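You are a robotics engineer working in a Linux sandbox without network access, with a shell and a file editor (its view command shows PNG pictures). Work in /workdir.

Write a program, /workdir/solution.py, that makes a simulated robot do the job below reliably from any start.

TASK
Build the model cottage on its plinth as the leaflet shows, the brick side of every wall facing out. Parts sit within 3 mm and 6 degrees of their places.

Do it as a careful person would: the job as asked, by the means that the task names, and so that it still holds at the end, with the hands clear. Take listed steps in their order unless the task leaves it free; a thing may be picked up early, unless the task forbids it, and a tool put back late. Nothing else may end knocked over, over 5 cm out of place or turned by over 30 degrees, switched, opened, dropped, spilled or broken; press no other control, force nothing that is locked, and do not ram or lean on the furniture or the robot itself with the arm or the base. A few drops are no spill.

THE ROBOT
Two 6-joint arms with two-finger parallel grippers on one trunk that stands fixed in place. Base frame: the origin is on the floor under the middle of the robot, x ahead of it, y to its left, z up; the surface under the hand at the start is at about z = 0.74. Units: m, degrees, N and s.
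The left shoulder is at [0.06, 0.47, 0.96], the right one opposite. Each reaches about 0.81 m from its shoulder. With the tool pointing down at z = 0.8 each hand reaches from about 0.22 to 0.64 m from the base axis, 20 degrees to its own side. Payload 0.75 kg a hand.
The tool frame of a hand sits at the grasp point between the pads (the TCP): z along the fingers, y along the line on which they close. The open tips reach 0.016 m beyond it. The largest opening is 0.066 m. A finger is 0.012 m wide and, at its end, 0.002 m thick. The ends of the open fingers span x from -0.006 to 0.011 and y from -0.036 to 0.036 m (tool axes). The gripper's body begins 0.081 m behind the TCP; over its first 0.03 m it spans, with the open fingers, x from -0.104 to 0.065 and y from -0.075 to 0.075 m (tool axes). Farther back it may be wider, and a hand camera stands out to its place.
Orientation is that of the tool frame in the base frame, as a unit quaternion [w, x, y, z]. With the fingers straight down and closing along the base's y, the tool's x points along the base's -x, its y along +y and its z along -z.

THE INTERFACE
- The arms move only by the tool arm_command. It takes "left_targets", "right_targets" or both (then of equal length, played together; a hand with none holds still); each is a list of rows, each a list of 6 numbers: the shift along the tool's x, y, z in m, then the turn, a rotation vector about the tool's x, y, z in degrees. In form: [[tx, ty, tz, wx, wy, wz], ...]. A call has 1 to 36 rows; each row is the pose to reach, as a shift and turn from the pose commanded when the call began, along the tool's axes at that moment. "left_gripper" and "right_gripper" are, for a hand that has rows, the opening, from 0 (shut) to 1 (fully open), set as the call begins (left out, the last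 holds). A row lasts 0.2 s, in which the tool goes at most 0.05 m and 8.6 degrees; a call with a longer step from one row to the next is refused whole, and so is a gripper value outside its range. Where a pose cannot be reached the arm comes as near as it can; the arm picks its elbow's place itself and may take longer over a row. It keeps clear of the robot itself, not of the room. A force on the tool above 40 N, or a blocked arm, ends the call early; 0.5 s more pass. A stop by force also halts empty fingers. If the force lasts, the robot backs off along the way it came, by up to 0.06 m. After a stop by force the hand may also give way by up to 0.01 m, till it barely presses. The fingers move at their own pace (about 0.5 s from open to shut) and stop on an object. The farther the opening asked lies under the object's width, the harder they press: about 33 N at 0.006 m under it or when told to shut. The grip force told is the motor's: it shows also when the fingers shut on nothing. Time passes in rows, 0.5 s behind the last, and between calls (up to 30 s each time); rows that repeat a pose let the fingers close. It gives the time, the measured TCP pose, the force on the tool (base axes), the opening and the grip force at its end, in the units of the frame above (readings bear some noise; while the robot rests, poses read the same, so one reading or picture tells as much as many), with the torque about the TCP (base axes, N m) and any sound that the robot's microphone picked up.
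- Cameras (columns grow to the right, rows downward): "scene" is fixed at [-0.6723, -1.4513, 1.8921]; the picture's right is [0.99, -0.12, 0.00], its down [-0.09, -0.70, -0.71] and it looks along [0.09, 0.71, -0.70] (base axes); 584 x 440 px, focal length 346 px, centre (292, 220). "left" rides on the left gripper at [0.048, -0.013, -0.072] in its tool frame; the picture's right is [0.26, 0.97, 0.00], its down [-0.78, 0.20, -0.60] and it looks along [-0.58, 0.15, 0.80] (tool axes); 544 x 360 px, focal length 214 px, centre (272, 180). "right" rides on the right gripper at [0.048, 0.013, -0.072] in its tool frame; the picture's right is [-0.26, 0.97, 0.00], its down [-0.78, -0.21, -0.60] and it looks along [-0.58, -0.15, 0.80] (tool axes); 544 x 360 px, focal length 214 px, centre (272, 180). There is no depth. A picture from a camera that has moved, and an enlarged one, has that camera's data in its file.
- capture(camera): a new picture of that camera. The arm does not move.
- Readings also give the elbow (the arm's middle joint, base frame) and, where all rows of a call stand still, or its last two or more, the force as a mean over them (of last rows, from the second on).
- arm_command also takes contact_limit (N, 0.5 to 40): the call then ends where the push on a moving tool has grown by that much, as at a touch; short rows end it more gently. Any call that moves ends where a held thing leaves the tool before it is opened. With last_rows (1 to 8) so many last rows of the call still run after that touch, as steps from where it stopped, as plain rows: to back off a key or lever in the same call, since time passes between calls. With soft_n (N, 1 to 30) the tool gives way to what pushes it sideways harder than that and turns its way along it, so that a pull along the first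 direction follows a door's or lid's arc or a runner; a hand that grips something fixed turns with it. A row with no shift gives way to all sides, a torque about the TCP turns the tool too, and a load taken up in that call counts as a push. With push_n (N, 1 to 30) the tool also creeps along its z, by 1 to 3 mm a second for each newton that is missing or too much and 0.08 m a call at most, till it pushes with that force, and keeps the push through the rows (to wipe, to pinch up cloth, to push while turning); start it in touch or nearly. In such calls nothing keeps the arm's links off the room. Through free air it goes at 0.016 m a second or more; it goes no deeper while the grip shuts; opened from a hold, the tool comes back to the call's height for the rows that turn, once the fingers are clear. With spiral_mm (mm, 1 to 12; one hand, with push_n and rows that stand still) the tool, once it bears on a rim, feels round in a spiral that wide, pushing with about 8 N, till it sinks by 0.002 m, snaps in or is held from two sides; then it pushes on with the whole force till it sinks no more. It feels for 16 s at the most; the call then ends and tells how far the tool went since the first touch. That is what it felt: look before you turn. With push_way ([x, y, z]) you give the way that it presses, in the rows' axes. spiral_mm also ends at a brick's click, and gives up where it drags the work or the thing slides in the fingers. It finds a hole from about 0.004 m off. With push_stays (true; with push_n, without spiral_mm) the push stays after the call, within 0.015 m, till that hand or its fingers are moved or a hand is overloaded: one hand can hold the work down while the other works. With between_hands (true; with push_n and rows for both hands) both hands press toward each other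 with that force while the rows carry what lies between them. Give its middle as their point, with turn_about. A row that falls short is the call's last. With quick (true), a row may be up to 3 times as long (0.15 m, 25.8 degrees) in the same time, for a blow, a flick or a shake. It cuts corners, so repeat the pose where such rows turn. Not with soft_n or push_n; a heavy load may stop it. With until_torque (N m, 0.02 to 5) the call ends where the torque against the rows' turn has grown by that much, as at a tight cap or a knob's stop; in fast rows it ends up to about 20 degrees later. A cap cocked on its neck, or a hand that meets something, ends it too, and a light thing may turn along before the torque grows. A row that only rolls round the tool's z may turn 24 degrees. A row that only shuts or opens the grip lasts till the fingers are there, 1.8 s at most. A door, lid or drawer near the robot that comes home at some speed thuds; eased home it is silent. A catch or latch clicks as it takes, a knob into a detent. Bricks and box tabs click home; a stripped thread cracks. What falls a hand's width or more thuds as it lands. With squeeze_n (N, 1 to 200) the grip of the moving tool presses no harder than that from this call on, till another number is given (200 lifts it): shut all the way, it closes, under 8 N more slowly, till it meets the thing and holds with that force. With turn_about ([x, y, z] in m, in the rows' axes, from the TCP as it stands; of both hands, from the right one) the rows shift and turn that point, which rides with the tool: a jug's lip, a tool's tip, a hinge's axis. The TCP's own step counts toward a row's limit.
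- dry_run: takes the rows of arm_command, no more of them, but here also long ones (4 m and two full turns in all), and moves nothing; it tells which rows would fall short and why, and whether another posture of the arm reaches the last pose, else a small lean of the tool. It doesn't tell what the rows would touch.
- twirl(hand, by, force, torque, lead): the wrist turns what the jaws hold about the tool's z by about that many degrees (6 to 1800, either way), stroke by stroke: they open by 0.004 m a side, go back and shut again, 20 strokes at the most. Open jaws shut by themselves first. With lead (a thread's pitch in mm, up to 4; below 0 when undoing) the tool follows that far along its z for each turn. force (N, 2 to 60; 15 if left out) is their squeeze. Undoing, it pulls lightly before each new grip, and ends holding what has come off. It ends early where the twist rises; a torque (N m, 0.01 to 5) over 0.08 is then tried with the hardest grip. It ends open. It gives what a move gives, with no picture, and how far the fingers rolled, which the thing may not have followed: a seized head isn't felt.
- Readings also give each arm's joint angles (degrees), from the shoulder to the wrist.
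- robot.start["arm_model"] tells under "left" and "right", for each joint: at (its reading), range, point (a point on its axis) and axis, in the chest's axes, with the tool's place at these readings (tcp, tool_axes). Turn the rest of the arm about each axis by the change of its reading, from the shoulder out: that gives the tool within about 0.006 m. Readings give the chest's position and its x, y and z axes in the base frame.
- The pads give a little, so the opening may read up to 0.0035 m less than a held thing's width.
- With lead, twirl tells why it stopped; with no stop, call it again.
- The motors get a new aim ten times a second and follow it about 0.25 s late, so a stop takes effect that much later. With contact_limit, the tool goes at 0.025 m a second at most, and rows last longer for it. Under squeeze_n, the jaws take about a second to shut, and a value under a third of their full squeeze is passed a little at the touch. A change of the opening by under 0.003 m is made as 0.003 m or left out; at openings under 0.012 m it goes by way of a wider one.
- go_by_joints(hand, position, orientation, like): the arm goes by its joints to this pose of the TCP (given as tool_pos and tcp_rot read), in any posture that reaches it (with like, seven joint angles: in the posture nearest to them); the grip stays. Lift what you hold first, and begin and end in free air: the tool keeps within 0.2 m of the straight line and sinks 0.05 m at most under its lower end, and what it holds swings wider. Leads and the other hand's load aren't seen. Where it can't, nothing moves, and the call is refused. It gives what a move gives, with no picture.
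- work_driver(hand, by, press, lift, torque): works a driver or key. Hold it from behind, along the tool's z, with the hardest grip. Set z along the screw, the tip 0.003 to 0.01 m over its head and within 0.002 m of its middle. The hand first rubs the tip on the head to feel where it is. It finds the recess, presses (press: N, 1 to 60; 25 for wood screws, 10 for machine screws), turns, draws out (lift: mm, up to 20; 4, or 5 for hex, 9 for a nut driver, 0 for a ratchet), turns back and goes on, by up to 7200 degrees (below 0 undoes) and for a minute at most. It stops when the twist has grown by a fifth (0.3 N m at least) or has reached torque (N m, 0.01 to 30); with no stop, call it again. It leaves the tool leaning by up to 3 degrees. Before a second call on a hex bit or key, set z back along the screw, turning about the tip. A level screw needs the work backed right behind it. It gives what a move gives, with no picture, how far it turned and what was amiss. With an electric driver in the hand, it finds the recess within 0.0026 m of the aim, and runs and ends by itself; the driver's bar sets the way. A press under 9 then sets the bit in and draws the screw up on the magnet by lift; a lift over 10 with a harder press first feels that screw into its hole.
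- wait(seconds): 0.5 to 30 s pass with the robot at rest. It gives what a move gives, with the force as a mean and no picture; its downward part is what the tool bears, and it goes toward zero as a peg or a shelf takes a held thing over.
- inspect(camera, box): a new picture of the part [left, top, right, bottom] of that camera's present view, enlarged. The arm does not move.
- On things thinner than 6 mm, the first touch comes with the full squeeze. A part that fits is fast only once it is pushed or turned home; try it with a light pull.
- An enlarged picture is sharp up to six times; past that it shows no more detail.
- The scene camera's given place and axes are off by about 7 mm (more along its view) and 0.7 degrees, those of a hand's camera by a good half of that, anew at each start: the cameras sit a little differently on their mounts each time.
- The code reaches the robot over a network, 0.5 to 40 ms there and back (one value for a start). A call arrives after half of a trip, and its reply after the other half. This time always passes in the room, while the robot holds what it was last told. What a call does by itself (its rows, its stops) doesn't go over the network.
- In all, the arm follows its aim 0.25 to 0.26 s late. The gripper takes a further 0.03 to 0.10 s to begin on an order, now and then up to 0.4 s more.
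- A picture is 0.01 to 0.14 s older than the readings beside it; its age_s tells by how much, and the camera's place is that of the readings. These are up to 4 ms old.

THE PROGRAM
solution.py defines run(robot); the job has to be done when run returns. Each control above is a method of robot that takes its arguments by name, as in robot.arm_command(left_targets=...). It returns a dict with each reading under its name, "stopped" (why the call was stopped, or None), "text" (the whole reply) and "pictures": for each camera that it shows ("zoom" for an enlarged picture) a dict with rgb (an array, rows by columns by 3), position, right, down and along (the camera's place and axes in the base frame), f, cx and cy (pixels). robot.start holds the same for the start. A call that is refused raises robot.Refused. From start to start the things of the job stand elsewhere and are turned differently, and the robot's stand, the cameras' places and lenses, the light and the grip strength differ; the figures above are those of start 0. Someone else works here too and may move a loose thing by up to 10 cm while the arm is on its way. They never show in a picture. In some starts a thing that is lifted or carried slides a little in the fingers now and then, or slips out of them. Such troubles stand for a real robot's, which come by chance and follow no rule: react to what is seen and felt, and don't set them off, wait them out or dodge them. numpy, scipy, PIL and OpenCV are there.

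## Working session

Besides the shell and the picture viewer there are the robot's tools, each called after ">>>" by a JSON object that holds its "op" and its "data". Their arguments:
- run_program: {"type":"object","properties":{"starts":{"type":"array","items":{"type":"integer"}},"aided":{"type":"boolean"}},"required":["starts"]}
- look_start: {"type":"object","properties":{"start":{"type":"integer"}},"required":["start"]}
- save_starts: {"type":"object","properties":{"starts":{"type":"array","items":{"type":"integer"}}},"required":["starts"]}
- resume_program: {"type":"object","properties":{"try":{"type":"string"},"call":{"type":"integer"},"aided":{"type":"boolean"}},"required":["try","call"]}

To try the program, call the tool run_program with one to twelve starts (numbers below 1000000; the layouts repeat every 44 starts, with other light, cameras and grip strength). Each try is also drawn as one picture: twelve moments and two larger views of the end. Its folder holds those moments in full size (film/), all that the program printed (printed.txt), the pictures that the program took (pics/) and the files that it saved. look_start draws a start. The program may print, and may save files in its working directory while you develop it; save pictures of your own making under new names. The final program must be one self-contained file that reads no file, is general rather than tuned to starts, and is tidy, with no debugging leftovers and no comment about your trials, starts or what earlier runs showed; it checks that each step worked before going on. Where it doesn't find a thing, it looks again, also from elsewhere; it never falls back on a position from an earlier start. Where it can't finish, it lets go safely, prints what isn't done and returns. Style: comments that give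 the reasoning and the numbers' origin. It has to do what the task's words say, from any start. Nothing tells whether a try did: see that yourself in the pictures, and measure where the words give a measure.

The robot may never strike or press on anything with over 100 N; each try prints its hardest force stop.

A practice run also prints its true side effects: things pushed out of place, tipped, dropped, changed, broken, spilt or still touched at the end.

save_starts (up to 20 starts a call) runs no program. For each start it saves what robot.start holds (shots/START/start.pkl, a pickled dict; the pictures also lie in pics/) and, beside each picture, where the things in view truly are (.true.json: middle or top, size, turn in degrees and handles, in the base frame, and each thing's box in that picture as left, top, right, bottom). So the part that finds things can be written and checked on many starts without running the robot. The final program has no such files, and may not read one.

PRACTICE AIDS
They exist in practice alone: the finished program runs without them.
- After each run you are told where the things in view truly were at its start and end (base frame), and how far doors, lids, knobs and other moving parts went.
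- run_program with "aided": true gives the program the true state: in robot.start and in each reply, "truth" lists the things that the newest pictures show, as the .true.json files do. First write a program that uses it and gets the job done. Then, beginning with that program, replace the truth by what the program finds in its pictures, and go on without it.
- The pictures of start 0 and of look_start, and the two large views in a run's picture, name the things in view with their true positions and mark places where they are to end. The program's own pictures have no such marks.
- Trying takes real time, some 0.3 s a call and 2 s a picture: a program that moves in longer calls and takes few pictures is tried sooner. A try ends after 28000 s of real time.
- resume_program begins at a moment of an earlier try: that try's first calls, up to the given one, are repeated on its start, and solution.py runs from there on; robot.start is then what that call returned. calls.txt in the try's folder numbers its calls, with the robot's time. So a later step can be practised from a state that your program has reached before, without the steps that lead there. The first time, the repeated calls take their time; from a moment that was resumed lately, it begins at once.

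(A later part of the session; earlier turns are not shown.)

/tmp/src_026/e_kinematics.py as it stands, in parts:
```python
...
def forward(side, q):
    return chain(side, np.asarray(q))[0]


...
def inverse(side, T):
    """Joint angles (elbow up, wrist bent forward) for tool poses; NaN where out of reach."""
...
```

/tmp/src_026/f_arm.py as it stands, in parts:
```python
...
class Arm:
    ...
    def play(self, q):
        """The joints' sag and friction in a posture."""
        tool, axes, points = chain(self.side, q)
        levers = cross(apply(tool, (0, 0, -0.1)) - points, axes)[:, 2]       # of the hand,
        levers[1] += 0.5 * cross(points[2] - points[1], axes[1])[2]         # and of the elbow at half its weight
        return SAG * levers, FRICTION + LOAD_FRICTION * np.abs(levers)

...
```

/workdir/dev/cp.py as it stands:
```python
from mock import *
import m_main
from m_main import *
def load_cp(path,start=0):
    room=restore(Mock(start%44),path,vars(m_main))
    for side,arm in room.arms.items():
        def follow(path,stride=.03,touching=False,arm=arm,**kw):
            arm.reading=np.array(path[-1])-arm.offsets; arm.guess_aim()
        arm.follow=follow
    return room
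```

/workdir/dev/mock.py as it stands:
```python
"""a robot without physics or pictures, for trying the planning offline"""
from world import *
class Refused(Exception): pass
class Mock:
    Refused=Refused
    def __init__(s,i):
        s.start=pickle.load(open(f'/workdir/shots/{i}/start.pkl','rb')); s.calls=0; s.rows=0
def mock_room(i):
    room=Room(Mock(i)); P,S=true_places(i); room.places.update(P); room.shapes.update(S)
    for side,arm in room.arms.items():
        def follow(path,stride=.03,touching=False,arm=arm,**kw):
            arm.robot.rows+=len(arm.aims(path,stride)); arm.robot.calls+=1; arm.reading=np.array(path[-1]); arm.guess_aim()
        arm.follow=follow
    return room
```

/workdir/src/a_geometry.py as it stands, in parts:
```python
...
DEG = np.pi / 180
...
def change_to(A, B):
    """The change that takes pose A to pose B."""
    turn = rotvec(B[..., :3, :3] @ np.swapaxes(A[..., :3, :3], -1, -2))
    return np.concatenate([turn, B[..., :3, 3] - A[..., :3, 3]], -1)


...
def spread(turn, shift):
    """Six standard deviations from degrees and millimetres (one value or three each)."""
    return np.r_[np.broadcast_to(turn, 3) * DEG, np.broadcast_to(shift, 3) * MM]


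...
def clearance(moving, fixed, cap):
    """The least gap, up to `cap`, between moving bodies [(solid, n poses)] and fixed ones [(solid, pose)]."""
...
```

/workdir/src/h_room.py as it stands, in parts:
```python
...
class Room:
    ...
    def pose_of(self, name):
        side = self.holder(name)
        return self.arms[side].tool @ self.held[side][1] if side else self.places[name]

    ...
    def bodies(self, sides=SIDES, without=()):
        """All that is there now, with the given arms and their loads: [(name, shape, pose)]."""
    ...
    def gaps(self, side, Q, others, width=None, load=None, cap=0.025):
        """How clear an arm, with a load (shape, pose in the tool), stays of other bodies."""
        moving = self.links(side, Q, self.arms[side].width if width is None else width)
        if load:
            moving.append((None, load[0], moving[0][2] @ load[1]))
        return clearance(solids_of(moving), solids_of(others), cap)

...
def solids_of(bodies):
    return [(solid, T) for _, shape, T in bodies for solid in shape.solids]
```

```bash
cd /workdir; grep -n "turn plinth\|turned\|off its goal\|TROUBLE\|checkpoint\|plan" runs/031_start56/log.txt | cut -c1-200; tail -30 runs/031_start56/log.txt | cut -c1-200; tail -12 runs/031_start56/moves.txt; cat src/f_arm.py src/c_robot.py
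```

```text
1:[   1    1] checkpoint 163 before pier 1
6:[   4    4] turn plinth [3.3, 7.6, 3.0, 7.2, inf, inf, inf, inf]
9:[  39    5] turned [-0.69  0.37  0.81  2.71  3.03 -0.59] [ 7.6 -8.  -5.1]
11:[  77    8] plinth off its goal [0.   0.   5.54 4.08 1.01 0.  ]
32:[ 195   38] checkpoint 203 before pier 1
33:[ 197   41] plan pier 3 [('left', array([ 0.,  0., 61.]), array([-0.  , -0.45, -0.89])), ('right', array([ 0.,  0., 10.]), array([0., 0., 1.])), ('left', array([ 0.,  0., 30.]), array([-1.,  0.,  0
46:[ 328   45] checkpoint 245 holding pier 3
58:[ 388   69] checkpoint 260 before pier 1
59:[ 390   71] plan pier 2 [('left', array([ 0.,  0., 61.]), array([-0.59,  0.  , -0.81]))]
63:[ 410   71] checkpoint 267 holding pier 2
76:[ 482   94] checkpoint 282 before pier 1
77:[ 483   96] plan pier 4 [('left', array([ 0.,  0., 30.]), array([-0., -1., -0.])), ('right', array([ 0.,  0., 65.]), array([ 0.  ,  0.45, -0.89]))]
85:[ 552   99] checkpoint 303 holding pier 4
100:[ 738  185] checkpoint 320 before pier 1
101:[ 739  185] plan pier 1 [('left', array([ 0.,  0., 61.]), array([ 0.16, -0.  , -0.99]))]
105:[ 765  186] checkpoint 328 holding pier 1
117:[ 844  211] checkpoint 343 before first gable
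118:[ 844  211] plan first gable [('left', array([  0.,   0., 104.]), array([-0.5 ,  0.  , -0.87]))]
122:[ 865  212] checkpoint 350 holding first gable
142:[ 921  219] checkpoint 371 before second gable
143:[ 921  219] plan second gable [('left', array([-18.,   0.,  90.]), array([ 0.71, -0.  , -0.71]))]
147:[ 941  220] checkpoint 378 holding second gable
166:[1039  231] checkpoint 400 before doorway wall
167:[1042  233] plan doorway wall [('left', array([12.,  0., 63.]), array([ 0.5 ,  0.  , -0.87]))]
171:[1063  234] checkpoint 407 holding doorway wall
195:[1224  286] checkpoint 433 before weathered wall
196:[1225  288] plan weathered wall [('left', array([ 0.,  0., 63.]), array([-0.79,  0.  , -0.61])), ('right', array([-48.,   0.,  63.]), array([ 0.87,  0.  , -0.5 ]))]
203:[1285  289] checkpoint 451 holding weathered wall
215:[1331  296] TROUBLE row 1 steps farther than a row can; nothing moved
216:[1331  296] checkpoint 469 trouble
217:[1331  296] TROUBLE row 1 steps farther than a row can; nothing moved
218:[1331  296] checkpoint 470 trouble
219:[1331  296] TROUBLE row 1 steps farther than a row can; nothing moved
220:[1331  296] checkpoint 471 trouble
221:[1331  296] TROUBLE row 1 steps farther than a row can; nothing moved
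222:[1331  296] checkpoint 472 trouble
223:[1331  296] TROUBLE row 1 steps farther than a row can; nothing moved
224:[1331  296] checkpoint 473 trouble
225:[1331  296] TROUBLE row 1 steps farther than a row can; nothing moved
226:[1331  296] checkpoint 474 trouble
[1241  288]   fit51 weathered wall [('l', 0.81, 68)] {'wall bo': 0.43} moved [ 0.02  0.38 -0.71  1.09 -0.07  0.54]
[1245  288] close weathered wall [ 0.04 -0.04 -0.03 -0.04 -1.72 -0.48] [ 0.5 -0.4  2.5]
[1249  288] lifted weathered wall 0.005 [ 1.5 -0.8 -3.3]
[1272  289]   fit52 weathered wall [('l', 0.78, 50), ('r', 0.8, 90)] {} moved [-0.49 -0.05 -0.23 -1.44 -4.25  0.64]
[1278  289] close weathered wall [ 0.06 -0.1   0.03 -0.38  0.73 -1.88] [-2.8 -4.6 -2.7]
[1280  289] both hold [0.7 0.2 2. ] [-1.2 -4.3  0.1]
[1285  289] checkpoint 451 holding weathered wall
[1299  292]   fit53 weathered wall [('r', 0.71, 51), ('l', 0.74, 128)] {'plinth': 0.0, 'pier 3': 0.61, 'pier 2': 0.6, 'stack': 0.68, 'first g': 0.66} moved [ 0.33  0.44 -0.01  0.69  3.44  1.16]
[1299  292]    doubt 0.81 rivals 0
[1309  296]   fit54 weathered wall [('r', 0.68, 50), ('1', 0.71, 128), ('l', 0.66, 84)] {'plinth': 0.79, 'pier 3': 0.62, 'pier 2': 0.66, 'stack': 0.67, 'first g': 0.68} moved [ 0.22  0.66 -0.17  1.54 
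[1309  296]    doubt 0.41 rivals 0
[1309  296] hover weathered wall lean [-0.25  0.17  0.  ] [-0.03  0.69 -0.09 -0.73  1.89 -3.61]
[1316  296]   line up [-2.75  2.49 -4.88 -1.55  2.31 -3.78]
[1319  296]   line up [-0.58 -1.11 -2.88 -0.39 -1.14 -3.54]
[1322  296]   line up [-1.28 -0.07 -2.5  -1.6  -0.02 -2.71]
[1325  296]   line up [ 1.66 -0.27  6.28  2.06 -0.33  7.13]
[1327  296]   line up [ 3.24 -1.2   5.05  3.16 -1.2   6.2 ]
[1330  296]   press None 66 [ 1.28 -1.08 -0.63  5.23 -1.47 10.93] [ 1.2 -1.5  9.1]
[1331  296] TROUBLE row 1 steps farther than a row can; nothing moved
[1331  296] checkpoint 469 trouble
[1331  296] TROUBLE row 1 steps farther than a row can; nothing moved
[1331  296] checkpoint 470 trouble
[1331  296] TROUBLE row 1 steps farther than a row can; nothing moved
[1331  296] checkpoint 471 trouble
[1331  296] TROUBLE row 1 steps farther than a row can; nothing moved
[1331  296] checkpoint 472 trouble
[1331  296] TROUBLE row 1 steps farther than a row can; nothing moved
[1331  296] checkpoint 473 trouble
[1331  296] TROUBLE row 1 steps farther than a row can; nothing moved
[1331  296] checkpoint 474 trouble
[1297] l 1 - [ 0.05  0.15 -0.07 -0.37 -3.04 -0.54] [-8.5  3.5 -1.1] 65.6 
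[1305] l 1 - [-0.34  0.21  0.19  0.13  1.96  0.68] [-7.6  9.3 -2. ] 65.6 
[1316] r 1 - [ 0.67  1.2  -0.53 -1.09  1.59 -4.82] [6.6 4.3 7.2] 5.0 
[1318] r 1 - [-0.31 -0.25  0.04 -0.71 -0.35 -3.13] [-1.4 -0.1  0.4] 5.0 
[1319] r 1 - [-0.32 -0.21 -0.09 -0.83 -0.7  -2.93] [0.8 0.4 1.2] 5.0 
[1321] r 1 - [-0.02  0.06  0.12 -0.84  0.07 -1.07] [-1.5 -0.7 -0.8] 5.0 
[1322] r 1 - [-0.1  -0.06  0.14 -1.37  0.06 -2.52] [1.8 1.  1. ] 5.0 
[1323] r 1 - [-0.2  -0.03  0.07 -0.14  0.06 -0.52] [-0.6  0.5  0.4] 5.0 
[1325] r 1 - [ 0.3  -0.55 -0.18  0.93 -0.64  6.32] [3.3 1.2 4.1] 5.0 
[1326] r 1 - [-0.09  0.12  0.29 -1.25  0.67 -0.53] [-1.8 -1.  -0.1] 5.0 
[1327] r 1 - [ 0.46 -0.38  0.04  2.7  -1.78  5.13] [ 3.  -0.9  4.5] 5.0 
[1330] r 1 T [ 1.29 -1.08 -0.61  5.17 -1.43 10.97] [ 1.2 -1.5  9.1] 5.0 
from c_robot import *  # DEV
from d_fit import *  # DEV
from e_kinematics import *  # DEV
from devlog import *  # DEV

# A joint sags in step with the lever of the weight that it bears (per metre), and stops short of its
# aim by its friction, which at the shoulder also grows with that lever. The figures come from moving
# the joints to and fro all over the reach; they leave a scatter of 0.5 mm a move.
SAG = np.array([0, 2.46, 1.19, 3.87, 2.51, 0]) * DEG
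FRICTION = np.array([0.14, 0.56, 0.52, 0.18, 0.30, 0.18]) * DEG
LOAD_FRICTION = np.array([0, 1.14, 0, 0, 0, 0]) * DEG
SWING = np.array([0.08, 0, 0.12, 0.2, 0.2, 0.7]) * DEG     # each moves a held part by about 0.8 mm
FULL_OPENING = 0.066
PICTURE = np.array([544, 360])


def opening_of(width):
    return int(round(width / MM))


def camera_of(picture):
    U, _, V = np.linalg.svd(np.stack([picture["right"], picture["down"], picture["along"]], 1))
    return pose(picture["position"], U @ V)


class Arm:
    """One arm. `q` and `tool` are its true angles and pose: the readings plus the offsets found.
    `bias` is what the last look showed to be left of the error; it holds near that place only."""

    def __init__(self, robot, side):
        self.robot, self.side = robot, side
        self.offsets, self.bias = np.zeros(6), np.eye(4)
        self.take(robot.start)
        self.guess_aim()
        picture = robot.start["pictures"][side]
        self.f = picture["f"]
        self.told_mount = self.mount = inv(forward(side, self.reading)) @ camera_of(picture)

    @property
    def q(self):
        return self.reading + self.offsets

    @property
    def tool(self):
        return self.bias @ forward(self.side, self.q)

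    def take(self, reply):
        self.reading = read_joints(self.side, reply)
        self.width = reply[self.side + "_width"]
        self.force = np.array(reply[self.side + "_ft_force"])

    def play(self, q):
        """The joints' sag and friction in a posture."""
        tool, axes, points = chain(self.side, q)
        levers = cross(apply(tool, (0, 0, -0.1)) - points, axes)[:, 2]       # of the hand,
        levers[1] += 0.5 * cross(points[2] - points[1], axes[1])[2]         # and of the elbow at half its weight
        return SAG * levers, FRICTION + LOAD_FRICTION * np.abs(levers)

    def guess_aim(self):
        """Rows count from the motors' aim, which is not told: not at the start, nor after a stop."""
        self.aim, self.free_moves = self.reading - self.play(self.reading)[0], 0

    def aims(self, path, stride):
        """Aims that take the joints through `path`, each leading by its friction the way it turns."""
        here, aims, lead = self.reading, [self.aim], np.zeros(6)
        for goal in np.asarray(path) - self.offsets:
            way = goal - here
            if (lead * way < -0.1 * DEG).any():     # the motors lag, and would cut the corner
                aims += aims[-1:] * 2
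            lead = np.sign(way) * (np.abs(way) > 0.05 * DEG)
            distance, angle = apart(*(forward(self.side, here + way * np.arange(k, k + 8)[:, None] / 8)
                                      for k in (0, 1)))
            rows = 8 * max(distance.max() / stride, angle.max() / min(7.5 * DEG, 200 * DEG * stride))
            for share in np.linspace(0, 1, int(rows) + 2):      # the first only takes up the friction
                sag, friction = self.play(here + share * way)
                aim = here + share * way - sag + lead * friction
                if np.abs(aim - aims[-1]).max() > 1e-5:
                    aims.append(aim)
            here = goal
        return aims[1:] or aims

    def send(self, aims, **options):
        """Plays aims in calls of 36 rows; returns why the arm was stopped, if it was."""
        for first in range(0, len(aims), 36):
            batch = aims[first:first + 36]
            local = inv(forward(self.side, self.aim)) @ forward(self.side, np.array(batch))
            rows = np.c_[local[:, :3, 3], rotvec(local[:, :3, :3]) / DEG]
            reply = self.robot.arm_command(**{self.side + "_targets": rows.tolist()}, **options)
            self.take(reply)
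            self.aim = batch[-1]
            if reply["stopped"]:
                self.guess_aim()
                return reply["stopped"]
        return None

    def follow(self, path, stride=0.03, touching=False, **options):
        """Goes through the true joint angles of `path`, `stride` metres a row at most. In free air,
        what the turning joints leave undone tells how far the aim is misjudged; that is averaged."""
        turning = np.ptp([self.q, *path], axis=0) > 0.2 * DEG
        stopped = self.send(self.aims(path, stride), **options)
        note_move(self, path, touching, stopped)  # DEV
        if not stopped and not touching:
            self.free_moves += 1
            self.aim = self.aim + turning * (self.q - path[-1]) * max(0.3, 1 / self.free_moves)
        return stopped

    def jiggle(self, goal, size=1.0):
        """Presses on toward a posture with the shoulder while the other joints swing through their
        friction, which otherwise keeps a chamfer from guiding the hand."""
        goal = goal - self.offsets
        sag, friction = self.play(goal)
        leads = hadamard(8)[:, [1, 0, 2, 3, 5, 6]] * (friction + size * SWING)
        return self.send(list(np.repeat(np.r_[leads, [leads.mean(0)]], 2, 0) + goal - sag))

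    def grip(self, opening, squeeze=200):
        return self.send([self.aim] * 2, squeeze_n=squeeze,
                         **{self.side + "_gripper": float(np.clip(opening / FULL_OPENING, 0, 1))})

    def picture(self, points=None):
        """A new picture; with `points`, enlarged so that it just holds them (six times at most)."""
        if points is None:
            picture = self.robot.capture(camera=self.side)["pictures"][self.side]
        else:
            local = apply(inv(self.tool @ self.mount), points)
            pixels = np.clip(local[:, :2] / np.maximum(local[:, 2:], 0.02) * self.f + PICTURE / 2, 0, PICTURE)
            size = PICTURE * np.clip((np.ptp(pixels, axis=0) / PICTURE).max() * 1.1, 1 / 6, 1)
            corner = np.clip((pixels.min(0) + pixels.max(0) - size) / 2, 0, PICTURE - size)
            box = [int(round(v)) for v in np.r_[corner, corner + size]]
            picture = self.robot.inspect(camera=self.side, box=box)["pictures"]["zoom"]
        # The arm creeps at rest; the picture tells where it is now.
        now = change_to(forward(self.side, self.reading), camera_of(picture) @ inv(self.told_mount))
        J = joint_jacobian(self.side, self.reading) / spread(0.01, 0.1)[:, None]
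        self.reading = self.reading + np.linalg.solve(J.T @ J + np.eye(6) / (0.1 * DEG) ** 2,
                                                      J.T @ (now / spread(0.01, 0.1)))
        return View(picture, self.side, forward(self.side, self.q), self.mount, hand_shape(self.side, opening_of(self.width)))


def calibrate(arms, sightings, plinth):
    """Finds the joints' offsets, the cameras' mounts and the plinth's place that explain all
    sightings: (side, readings, plinth in the camera's axes, covariance). Returns the plinth's
    pose and each sighting's misfit in standard deviations."""
    scale = np.r_[np.tile(np.r_[np.full(6, 3 * DEG), spread(0.5, 4)], 2), 0.1, 0.1, 1]
    sides = np.array([SIDES.index(s[0]) for s in sightings])
    readings, seen = (np.array([s[k] for s in sightings]) for k in (1, 2))
    # Offsets and mounts explain the hand's pose to about 0.2 degree and 0.6 mm.
    whiten = np.array([np.linalg.inv(np.linalg.cholesky(s[3] + np.diag(spread(0.2, 0.6) ** 2))) for s in sightings])

    def unpack(x):
        x = x * scale
        found = [(x[12 * i:12 * i + 6], nudged(arms[side].told_mount, x[12 * i + 6:12 * i + 12]))
                 for i, side in enumerate(SIDES)]
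        return found, upright(plinth[0, 3] + x[24], plinth[1, 3] + x[25], plinth[2, 3], yaw_of(plinth) + x[26])

    def misfit(x):
        found, place = unpack(x)
        cameras = np.zeros_like(seen)
        for i, (offsets, mount) in enumerate(found):
            cameras[sides == i] = forward(SIDES[i], readings[sides == i] + offsets) @ mount
        return np.r_[(whiten @ change_to(place, cameras @ seen)[:, :, None]).ravel(), x]

    rough = least_squares(misfit, np.zeros(27), max_nfev=6)
    result = least_squares(misfit, rough.x, loss="soft_l1", f_scale=2.0, max_nfev=15)
    found, place = unpack(result.x)
    for side, (offsets, mount) in zip(SIDES, found):
        arms[side].offsets, arms[side].mount = offsets, mount
    return place, np.sqrt((result.fun[:-27].reshape(-1, 6) ** 2).mean(1))
from c_kit import *  # DEV


def block_shape(*bodies):
    s = Shape()
    for corners in bodies:
        s.solid(corners)
    return s.finish()


@functools.lru_cache(maxsize=None)
def hand_shape(side, opening):
    """A hand in the tool's axes, its fingers so many whole millimetres apart; measured in
    pictures from the other hand."""
    finger = (np.r_[box_corners((-3, 7), (0, 2), (16,)), box_corners((-18, 19), (4, 21.5), (-30,)),
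                    box_corners((-27, 27), (5, 28), (-52,))],
              box_corners((12, 32), (5, 26), (-55, -39)), np.r_[box_corners((-25, 25), (4, 28), (-60, -52)),
                                                               box_corners((-17, 17), (4, 28), (-76,))])
    lens = np.array([55, -14 if side == "left" else 14, -81])
    return block_shape(
        *((corners + [0, opening / 2, 0]) * [1, sign, 1] for corners in finger for sign in (1, -1)),
        np.r_[box_corners((-18, 18), (-76, 76), (-98, -74)), box_corners((-24, 24), (-25, 25), (-98, -80))],  # rail
        box_corners((-70, 16), (-23, 23), (-136, -85)),                                      # motor
        box_corners((-23, 23), (-23, 23), (-13, 13)) @ rot(EY * 25 * DEG).T + [-86, 0, -117],  # idle camera
        box_corners((-9, 9), (-9, 9), (-9, 9)) @ rot(EY * -36 * DEG).T + lens,               # camera
        box_corners((25, 50), (lens[1] - 4, lens[1] + 4), (-90, -78)),                       # its stalk
        np.r_[circle(0, 0, -132, 38, 8), circle(0, 0, -230, 38, 8)])                         # wrist


FOREARM_SHAPE = block_shape(np.r_[circle(0, 0, -30, 36, 8), circle(0, 0, 300, 36, 8)])
# The table, and the robot's own platform and mast (base axes).
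SURROUNDINGS = block_shape(box_corners((100, 1500), (-1200, 1200), (600, 1000 * TABLE)),
                           box_corners((-300, 140), (-560, 560), (600, 980)),
                           box_corners((-300, 100), (-130, 130), (980, 1900)))
# Until the kit has been looked at, or while a part is missing, the hands stay over the tallest part (the
# stack on the plinth), farther out over the leaflet, and off the nearest that the room's sides can be.
UNKNOWN = block_shape(box_corners((200, 900), (-700, 700), (700, 930)), box_corners((700, 900), (-400, 400), (700, 1020)),
                      box_corners((-300, 900), (645, 700), (700, 2000)), box_corners((450, 900), (-700, -620), (700, 2000)))
# Other things lie beyond the boards at either side; then come the room's wall on the left and a shelf
# on the right. Origin: on the table midway between the boards.
OUTSKIRTS = block_shape(box_corners((-150, 480), (-800, -440), (0, 50)), box_corners((-150, 480), (520, 800), (0, 50)),
                        box_corners((-800, 480), (715, 800), (0, 1200)), box_corners((80, 480), (-800, -740), (0, 1200)))
```

```bash
cd /workdir/dev; cat > u6.py <<'E'
from cp import *
for n in (451,469):
    room=load_cp(f'/workdir/runs/031_start56/cp/{n}.pkl',56)
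    a=room.arms['right']
    print('q',a.q/DEG,'off',a.offsets/DEG); print('reading',a.reading/DEG,'aim',a.aim/DEG,'sag',a.play(a.reading)[0]/DEG,a.play(a.reading)[1]/DEG)
    print(change_to(forward('right',a.aim),forward('right',a.reading-a.play(a.reading)[0]))/spread(1,1), a.free_moves)
E
OMP_NUM_THREADS=1 python u6.py; cat ../src/e_kinematics.py; tail -22 ../runs/031_start56/calls.txt; grep REPLY ../runs/031_start56/log.txt | cut -c1-400
```

```text
q [ 52.53  -4.55  97.01  30.58  38.45 -52.85] off [-0.85  0.29 -0.24 -0.11  1.17 -0.45]
reading [ 53.38  -4.84  97.25  30.69  37.28 -52.4 ] aim [ 53.2   -5.11  96.41  31.55  37.22 -53.02] sag [ 0.    1.05  0.45 -0.12  0.16 -0.  ] [0.14 1.05 0.52 0.18 0.3  0.18]
[ 0.08 -0.38 -0.19 -2.03 -2.68  3.01] 80
q [ 28.41  56.15  47.07  63.58  50.77 -85.45] off [-0.85  0.29 -0.24 -0.11  1.17 -0.45]
reading [ 29.26  55.85  47.31  63.69  49.6  -85.  ] aim [ 29.76  55.99  47.55  62.9   49.74 -84.27] sag [ 0.    1.89  0.41 -0.26  0.03  0.  ] [0.14 1.44 0.52 0.18 0.3  0.18]
[ 2.11 -2.55 -0.53  7.05 -1.89 31.41] 90
from a_geometry import *  # DEV

# ----------------------------------------------------------------------------
# The arms. Lengths are those of robot.start["arm_model"]. The left arm counts its
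# three roll joints the other way round; here both count like the right one.
# ----------------------------------------------------------------------------
SIDES = ("left", "right")
SHOULDER = {"left": np.array([0.06, 0.47, 0.96]), "right": np.array([0.06, -0.47, 0.96])}
JOINT_SIGN = {"left": np.array([-1, 1, 1, -1, 1, -1]), "right": np.ones(6)}
ELBOW_OFFSET, UPPER_ARM, FOREARM, HAND = 0.05955, 0.3, 0.3, 0.19975


def about(axis, angle):
    """Rotations about y (axis 1) or z (axis 2) for an array of angles."""
    i, j = (2, 0) if axis == 1 else (0, 1)
    R = np.zeros(np.shape(angle) + (3, 3))
    R[..., axis, axis] = 1
    R[..., i, i] = R[..., j, j] = np.cos(angle)
    R[..., j, i] = np.sin(angle)
    R[..., i, j] = -R[..., j, i]
    return R


def chain(side, q):
    """For joint angles (..., 6): the tool's pose, the joints' axes and points on them."""
    R0 = about(2, q[..., 0])
    R1 = R0 @ about(1, q[..., 1])
    R2 = R0 @ about(1, q[..., 1] + q[..., 2])
    R3 = R2 @ about(2, q[..., 3])
    R4 = R3 @ about(1, q[..., 4])
    elbow = SHOULDER[side] + R1 @ [ELBOW_OFFSET, 0, UPPER_ARM]
    wrist = elbow + FOREARM * R2[..., 2]
    tool = pose(wrist + HAND * R4[..., 2], R4 @ about(2, q[..., 5]))
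    shoulder = SHOULDER[side] + 0 * elbow
    axes = np.stack([R0[..., 2], R0[..., 1], R0[..., 1], R2[..., 2], R3[..., 1], R4[..., 2]], -2)
    return tool, axes, np.stack([shoulder, shoulder, elbow, wrist, wrist, wrist], -2)


def forward(side, q):
    return chain(side, np.asarray(q))[0]


def joint_jacobian(side, q):
    tool, axes, points = chain(side, q)
    return np.c_[axes, cross(axes, tool[:3, 3] - points)].T


def inverse(side, T):
    """Joint angles (elbow up, wrist bent forward) for tool poses; NaN where out of reach."""
    wrist = T[..., :3, 3] - HAND * T[..., :3, 2] - SHOULDER[side]
    out, up = np.hypot(wrist[..., 0], wrist[..., 1]), wrist[..., 2]
    span, link = np.hypot(out, up), np.hypot(ELBOW_OFFSET, UPPER_ARM)
    kink = np.arctan2(ELBOW_OFFSET, UPPER_ARM)
    with np.errstate(invalid="ignore"):
        bend = np.arccos((span ** 2 - link ** 2 - FOREARM ** 2) / (2 * link * FOREARM))
    lift = np.arctan2(out, up) - np.arctan2(FOREARM * np.sin(bend), link + FOREARM * np.cos(bend))
    q0, q1, q2 = np.arctan2(wrist[..., 1], wrist[..., 0]), lift - kink, bend + kink
    M = np.swapaxes(about(2, q0) @ about(1, q1 + q2), -1, -2) @ T[..., :3, :3]
    return np.stack([q0, q1, q2, np.arctan2(M[..., 1, 2], M[..., 0, 2]),
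                     np.arccos(np.clip(M[..., 2, 2], -1, 1)), np.arctan2(M[..., 2, 1], -M[..., 2, 0])], -1)


def read_joints(side, reply):
    """The motors' angles. They are told to 0.1 degree only; the places of the elbow and the
    tool, told to 0.1 mm, sharpen them."""
    q = np.delete(reply[side + "_joint angles"], 2) * DEG * JOINT_SIGN[side]
    tool, axes, points = chain(side, q)
    elbow = cross(axes, points[2] - points).T * (np.arange(6) < 2)
    A = np.r_[np.eye(6) / (0.03 * DEG), np.r_[joint_jacobian(side, q)[3:], elbow] / (0.1 * MM)]
    miss = np.r_[reply[side + "_tool_pos"] - tool[:3, 3], reply[side + "_elbow"] - points[2]]
    return q + np.linalg.lstsq(A, np.r_[np.zeros(6), miss / (0.1 * MM)], rcond=None)[0]
447 1397.2 s arm_command
448 1399.0 s arm_command
449 1400.2 s arm_command
450 1401.2 s arm_command
451 1403.2 s arm_command
452 1407.6 s arm_command
453 1409.0 s arm_command
454 1412.5 s arm_command
455 1412.5 s inspect
456 1412.5 s inspect
457 1418.2 s arm_command
458 1418.2 s inspect
459 1422.5 s arm_command
460 1423.8 s arm_command
461 1424.9 s arm_command
462 1426.0 s arm_command
463 1427.2 s arm_command
464 1428.3 s arm_command
465 1429.4 s arm_command
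466 1430.5 s arm_command
467 1431.6 s arm_command
468 1433.2 s arm_command
```

View /workdir/runs/031_start56/film.png

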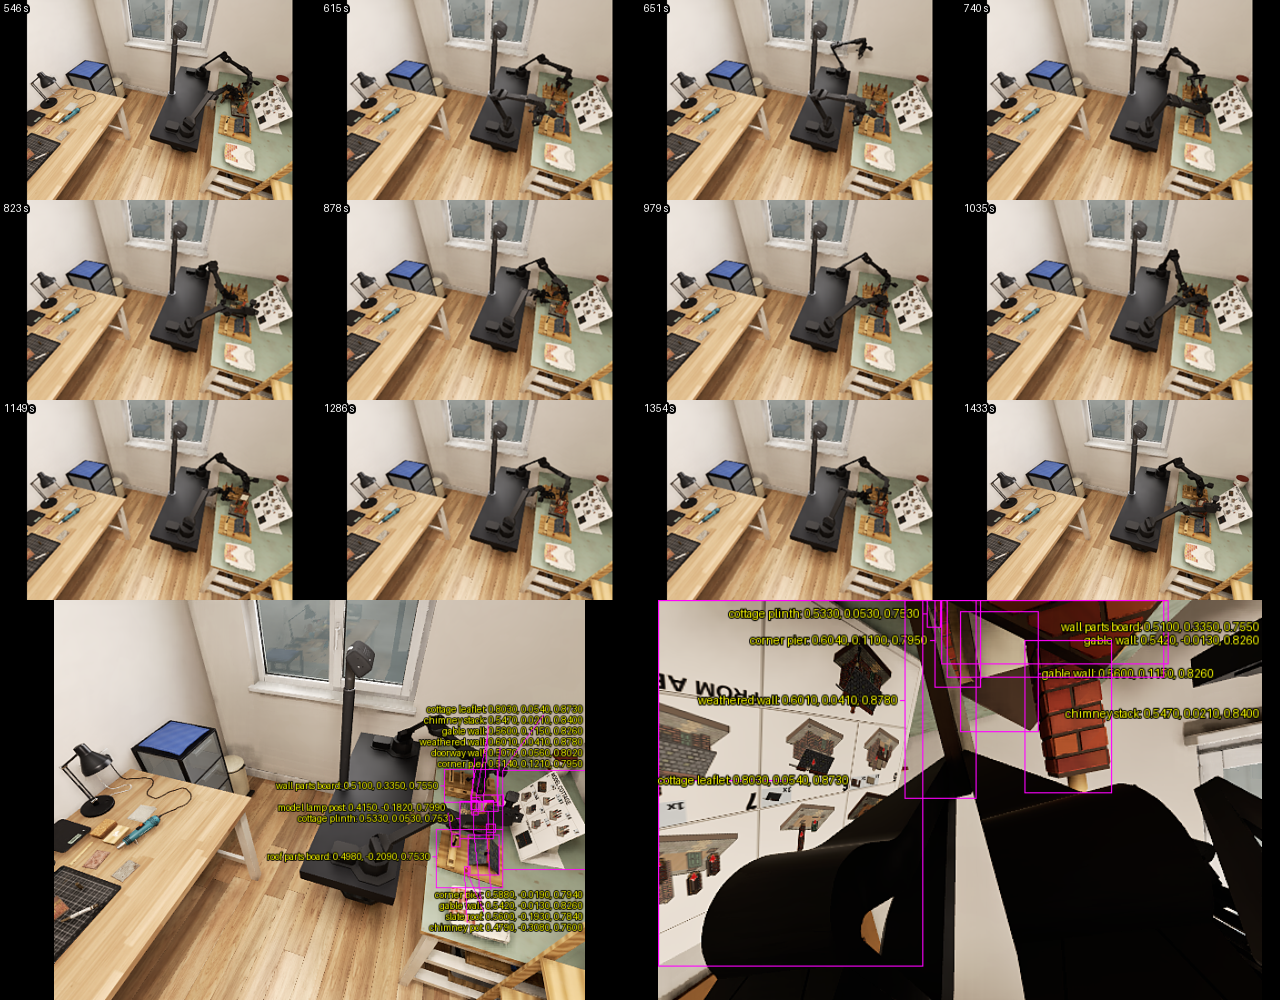

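View /workdir/runs/031_start56/fits/054.jpg

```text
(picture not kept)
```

```bash
cd /workdir/dev; cat > u6.py <<'E'
from cp import *
room=load_cp(f'/workdir/runs/031_start56/cp/469.pkl',56)
a=room.arms['right']
for b in room.bodies(['left']):
    g=room.gaps('right',inverse('right',a.tool)[None],[b],cap=0.04)[0]; 
    gl=clearance(solids_of([(None,room.shapes['weathered wall'],room.pose_of('weathered wall')[None])]),solids_of([b]),0.04)[0]
    if min(g,gl)<0.04: print(b[0],round(g*1000,1),round(gl*1000,1))
print(a.tool, room.pose_of('weathered wall'))
E
OMP_NUM_THREADS=1 python u6.py; cd ../runs; for d in 029_start{84,62,85,48}; do echo == $d; grep -B6 -A1 "TROUBLE" $d/log.txt | grep -v "^--" | cut -c1-190; done
```

```text
stack 30.5 36.8
pier 3 40.0 5.4
pier 2 40.0 8.2
first gable 40.0 2.4
second gable 37.4 4.6
[[-0.05 -0.99  0.14  0.59]
 [-0.48  0.15  0.87 -0.02]
 [-0.88 -0.02 -0.48  0.91]
 [ 0.    0.    0.    1.  ]] [[ 0.15 -0.99 -0.02  0.61]
 [ 0.99  0.15 -0.02  0.03]
 [ 0.02 -0.02  1.    0.84]
 [ 0.    0.    0.    1.  ]]
== 029_start84
[1148  204] judge pier 4 True [ 0.16  0.32 -0.05 -0.47 -0.07 -0.03]
[1148  204] checkpoint 195 before pier 1
[1152  205] plan pier 1 [('right', array([ 0.,  0., 61.]), array([-0.71,  0.  , -0.71]))]
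[1178  207]   fit23 pier 1 [('r', 0.67, 181)] {'pier 2': 0.72} moved [-0.15  0.26  0.13 -0.82 -0.65 -0.55]
[1182  207] close pier 1 [ 0.48 -0.27  0.02 -0.03  0.82  3.66] [-11.1 -11.5   5.6]
[1190  207] close pier 1 [ 0.25  0.06 -0.37  2.15  0.03  4.68] [-11.2 -13.7   4.4]
[1190  207] TROUBLE the right hand met something on its way to the pier 1
[1190  207] checkpoint 202 trouble
== 029_start62
[1170  190] judge pier 3 True [ 0.08  0.4   0.53 -0.34  0.02 -0.2 ]
[1170  190] checkpoint 195 before pier 1
[1173  191] plan pier 4 [('left', array([ 0.,  0., 61.]), array([ 0.  ,  0.16, -0.99]))]
[1191  192]   fit24 pier 4 [('l', 0.69, 157)] {} moved [-0.08 -0.23 -1.47 -0.06  0.37  1.18]
[1195  192] close pier 4 [ 0.36  0.78  0.18 -1.21  3.02 -2.94] [-2.4  1.6  0.3]
[1200  192] close pier 4 [ 0.2   0.49  0.09  0.19  2.49 -2.18] [-1.2  0.9  0.6]
[1200  192] TROUBLE the left hand met something on its way to the pier 4
[1200  192] checkpoint 202 trouble
== 029_start85
[1040  158] close pier 4 [ 0.34  0.1  -0.1  -0.12  0.69  1.12] [-0.5 -1.5  1.4]
[1041  158] both hold [ 0.1 -0.8 -2.4] [-0.6  0.3  6.2]
[1047  158] checkpoint 187 holding pier 4
[1084  165]   fit20 pier 4 [('r', 0.7, 165), ('l', 0.7, 182)] {'plinth': 0.74, 'stack': 0.64} moved [ -0.87  -0.16 -90.55   0.28   2.77   5.06]
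[1084  165]    doubt 0.26 rivals 0
[1084  165] hover pier 4 lean [0. 0. 0.] [ -0.5   -0.59 -90.66   0.86   6.94   7.28]
[1084  165] TROUBLE the pier 4 has shifted in the hand
[1084  165] checkpoint 193 trouble
[1511  255] judge pier 4 True [ 0.13  0.89 -0.37 -1.03 -0.16 -0.09]
[1511  255] checkpoint 253 before pier 1
[1513  256] plan pier 2 [('left', array([ 0.,  0., 61.]), array([ 0.  ,  0.31, -0.95]))]
[1536  256]   fit41 pier 2 [('l', 0.6, 76)] {} moved [0.21 0.01 0.3  0.11 0.37 0.96]
[1540  256] close pier 2 [ 0.22  0.2   0.16 -2.19  0.92 -2.09] [1.1 0.  1.6]
[1545  256] close pier 2 [ 0.14  0.25  0.1  -0.75  0.67 -2.92] [1.  0.3 1.2]
[1545  256] TROUBLE the left hand met something on its way to the pier 2
[1545  256] checkpoint 260 trouble
[1842  303] checkpoint 319 before pier 2
[1843  304] plan pier 3 [('left', array([ 0.,  0., 61.]), array([ 0.45, -0.  , -0.89]))]
[1859  304]   fit62 pier 3 [('l', 0.76, 132)] {} moved [-1.56  0.08 -0.09 -0.14 -1.23  0.59]
[1863  304] close pier 3 [-0.25 -0.28  0.34  1.41 -1.1   1.51] [-3.9  0.1  2.3]
[1868  304] lifted pier 3 0.0233 [-0.2  0.4 -3.6]
[1868  304] checkpoint 327 holding pier 3
[1884  310] TROUBLE no free way for the left arm
[1884  310] checkpoint 328 trouble
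[3168  585] plan roof [('right', array([-25.,   0.,  68.]), array([-0.5 ,  0.  , -0.87]))]
[3173  586]   fit115 roof [('r', 0.75, 191)] {'roof bo': 0.67} moved [ 0.68  0.1  -0.08  0.02  0.37 -0.66]
[3177  586] close roof [ 0.41 -0.3  -0.24  0.94  1.2   1.09] [-4.1 -1.9  2. ]
[3185  586] lifted roof 0.0093 [ 1.   0.2 -4.1]
[3185  586] checkpoint 573 holding roof
[3199  587] REPLY 575 ['stopped in row 6 (right hand): the held thing left the tool; the commanded pose is now the measured one']
[3199  587] TROUBLE the roof has left the right hand
[3199  587] checkpoint 575 trouble
== 029_start48
[2103  380] judge second gable True [-0.81  0.35 -0.98 -1.08 -0.96  0.51]
[2103  380] checkpoint 351 before doorway wall
[2110  383] plan doorway wall [('left', array([12.,  0., 63.]), array([ 0.5 ,  0.  , -0.87]))]
[2121  383]   fit52 doorway wall [('l', 0.72, 73)] {'weather': 0.63, 'wall bo': 0.59} moved [-0.37 -0.98  0.06  1.18  1.23  0.13]
[2125  383] close doorway wall [ 0.16  0.71  0.17 -3.97  0.16 -1.01] [0.1 0.9 1.8]
[2129  384] close doorway wall [ 0.29  0.25  0.23 -2.36  1.54 -1.6 ] [1.3 0.3 2.5]
[2129  384] TROUBLE the left hand met something on its way to the doorway wall
[2129  384] checkpoint 358 trouble
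[2554  454] seat 0.016 [-0.07 -0.2  -0.32  0.53 -0.38 -0.93] [-0.4  0.3  0.9]
[2590  469]   fit78 weathered wall [('l', 0.8, 69), ('r', 0.6, 32)] {'plinth': 0.66, 'pier 4': 0.59, 'pier 2': 0.59, 'stack': 0.63} moved [-3.74  0.42  0.46  0.84  0.61 10.76]
[2590  469]    doubt 0.48 rivals 0
[2590  469] judge weathered wall False [-3.74  0.42  0.48  0.58  0.66 10.76]
[2636  473]   fit79 weathered wall [('1', 0.67, 44), ('1', 0.63, 50), ('1', 0.59, 81)] {'plinth': 0.71, 'stack': 0.68, 'pier 4': 0.6, 'pier 2': 0.53} moved [-1.   -0.59 -0.01 -0.27 -0.8   3.
[2637  473] judge weathered wall False [-4.75 -0.16  0.38  0.36  0.19 14.11]
[2637  473] TROUBLE the weathered wall does not sit right
[2637  473] checkpoint 457 trouble
[2858  535]   fit96 roof [('1', 0.75, 221), ('1', 0.67, 250), ('1', 0.72, 227), ('1', 0.64, 172)] {'roof bo': 0.6} moved [ 0.2  -0.22  0.   -0.03  0.41  0.37]
[2859  535] judge roof False [   0.16   -0.43    5.4     4.42 -244.95  -81.36]
[2859  535] checkpoint 496 before weathered wall
[2862  539] plan weathered wall [('left', array([-36.,   0.,  63.]), array([-0.71,  0.  , -0.71]))]
[2875  539]   fit97 weathered wall [('l', 0.73, 71)] {'stack': 0.68, 'pier 4': 0.75, 'pier 2': 0.55, 'plinth': 0.74} moved [-0.22  0.9  -0.46 -0.33  0.21  0.11]
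[2879  539] close weathered wall [-0.07 -0.26  0.31  1.36  0.2  -0.38] [-7.2  6.5  1.7]
[2881  539] TROUBLE the left hand shut to 0.0 mm, which is not the weathered wall
[2881  539] checkpoint 503 trouble
```

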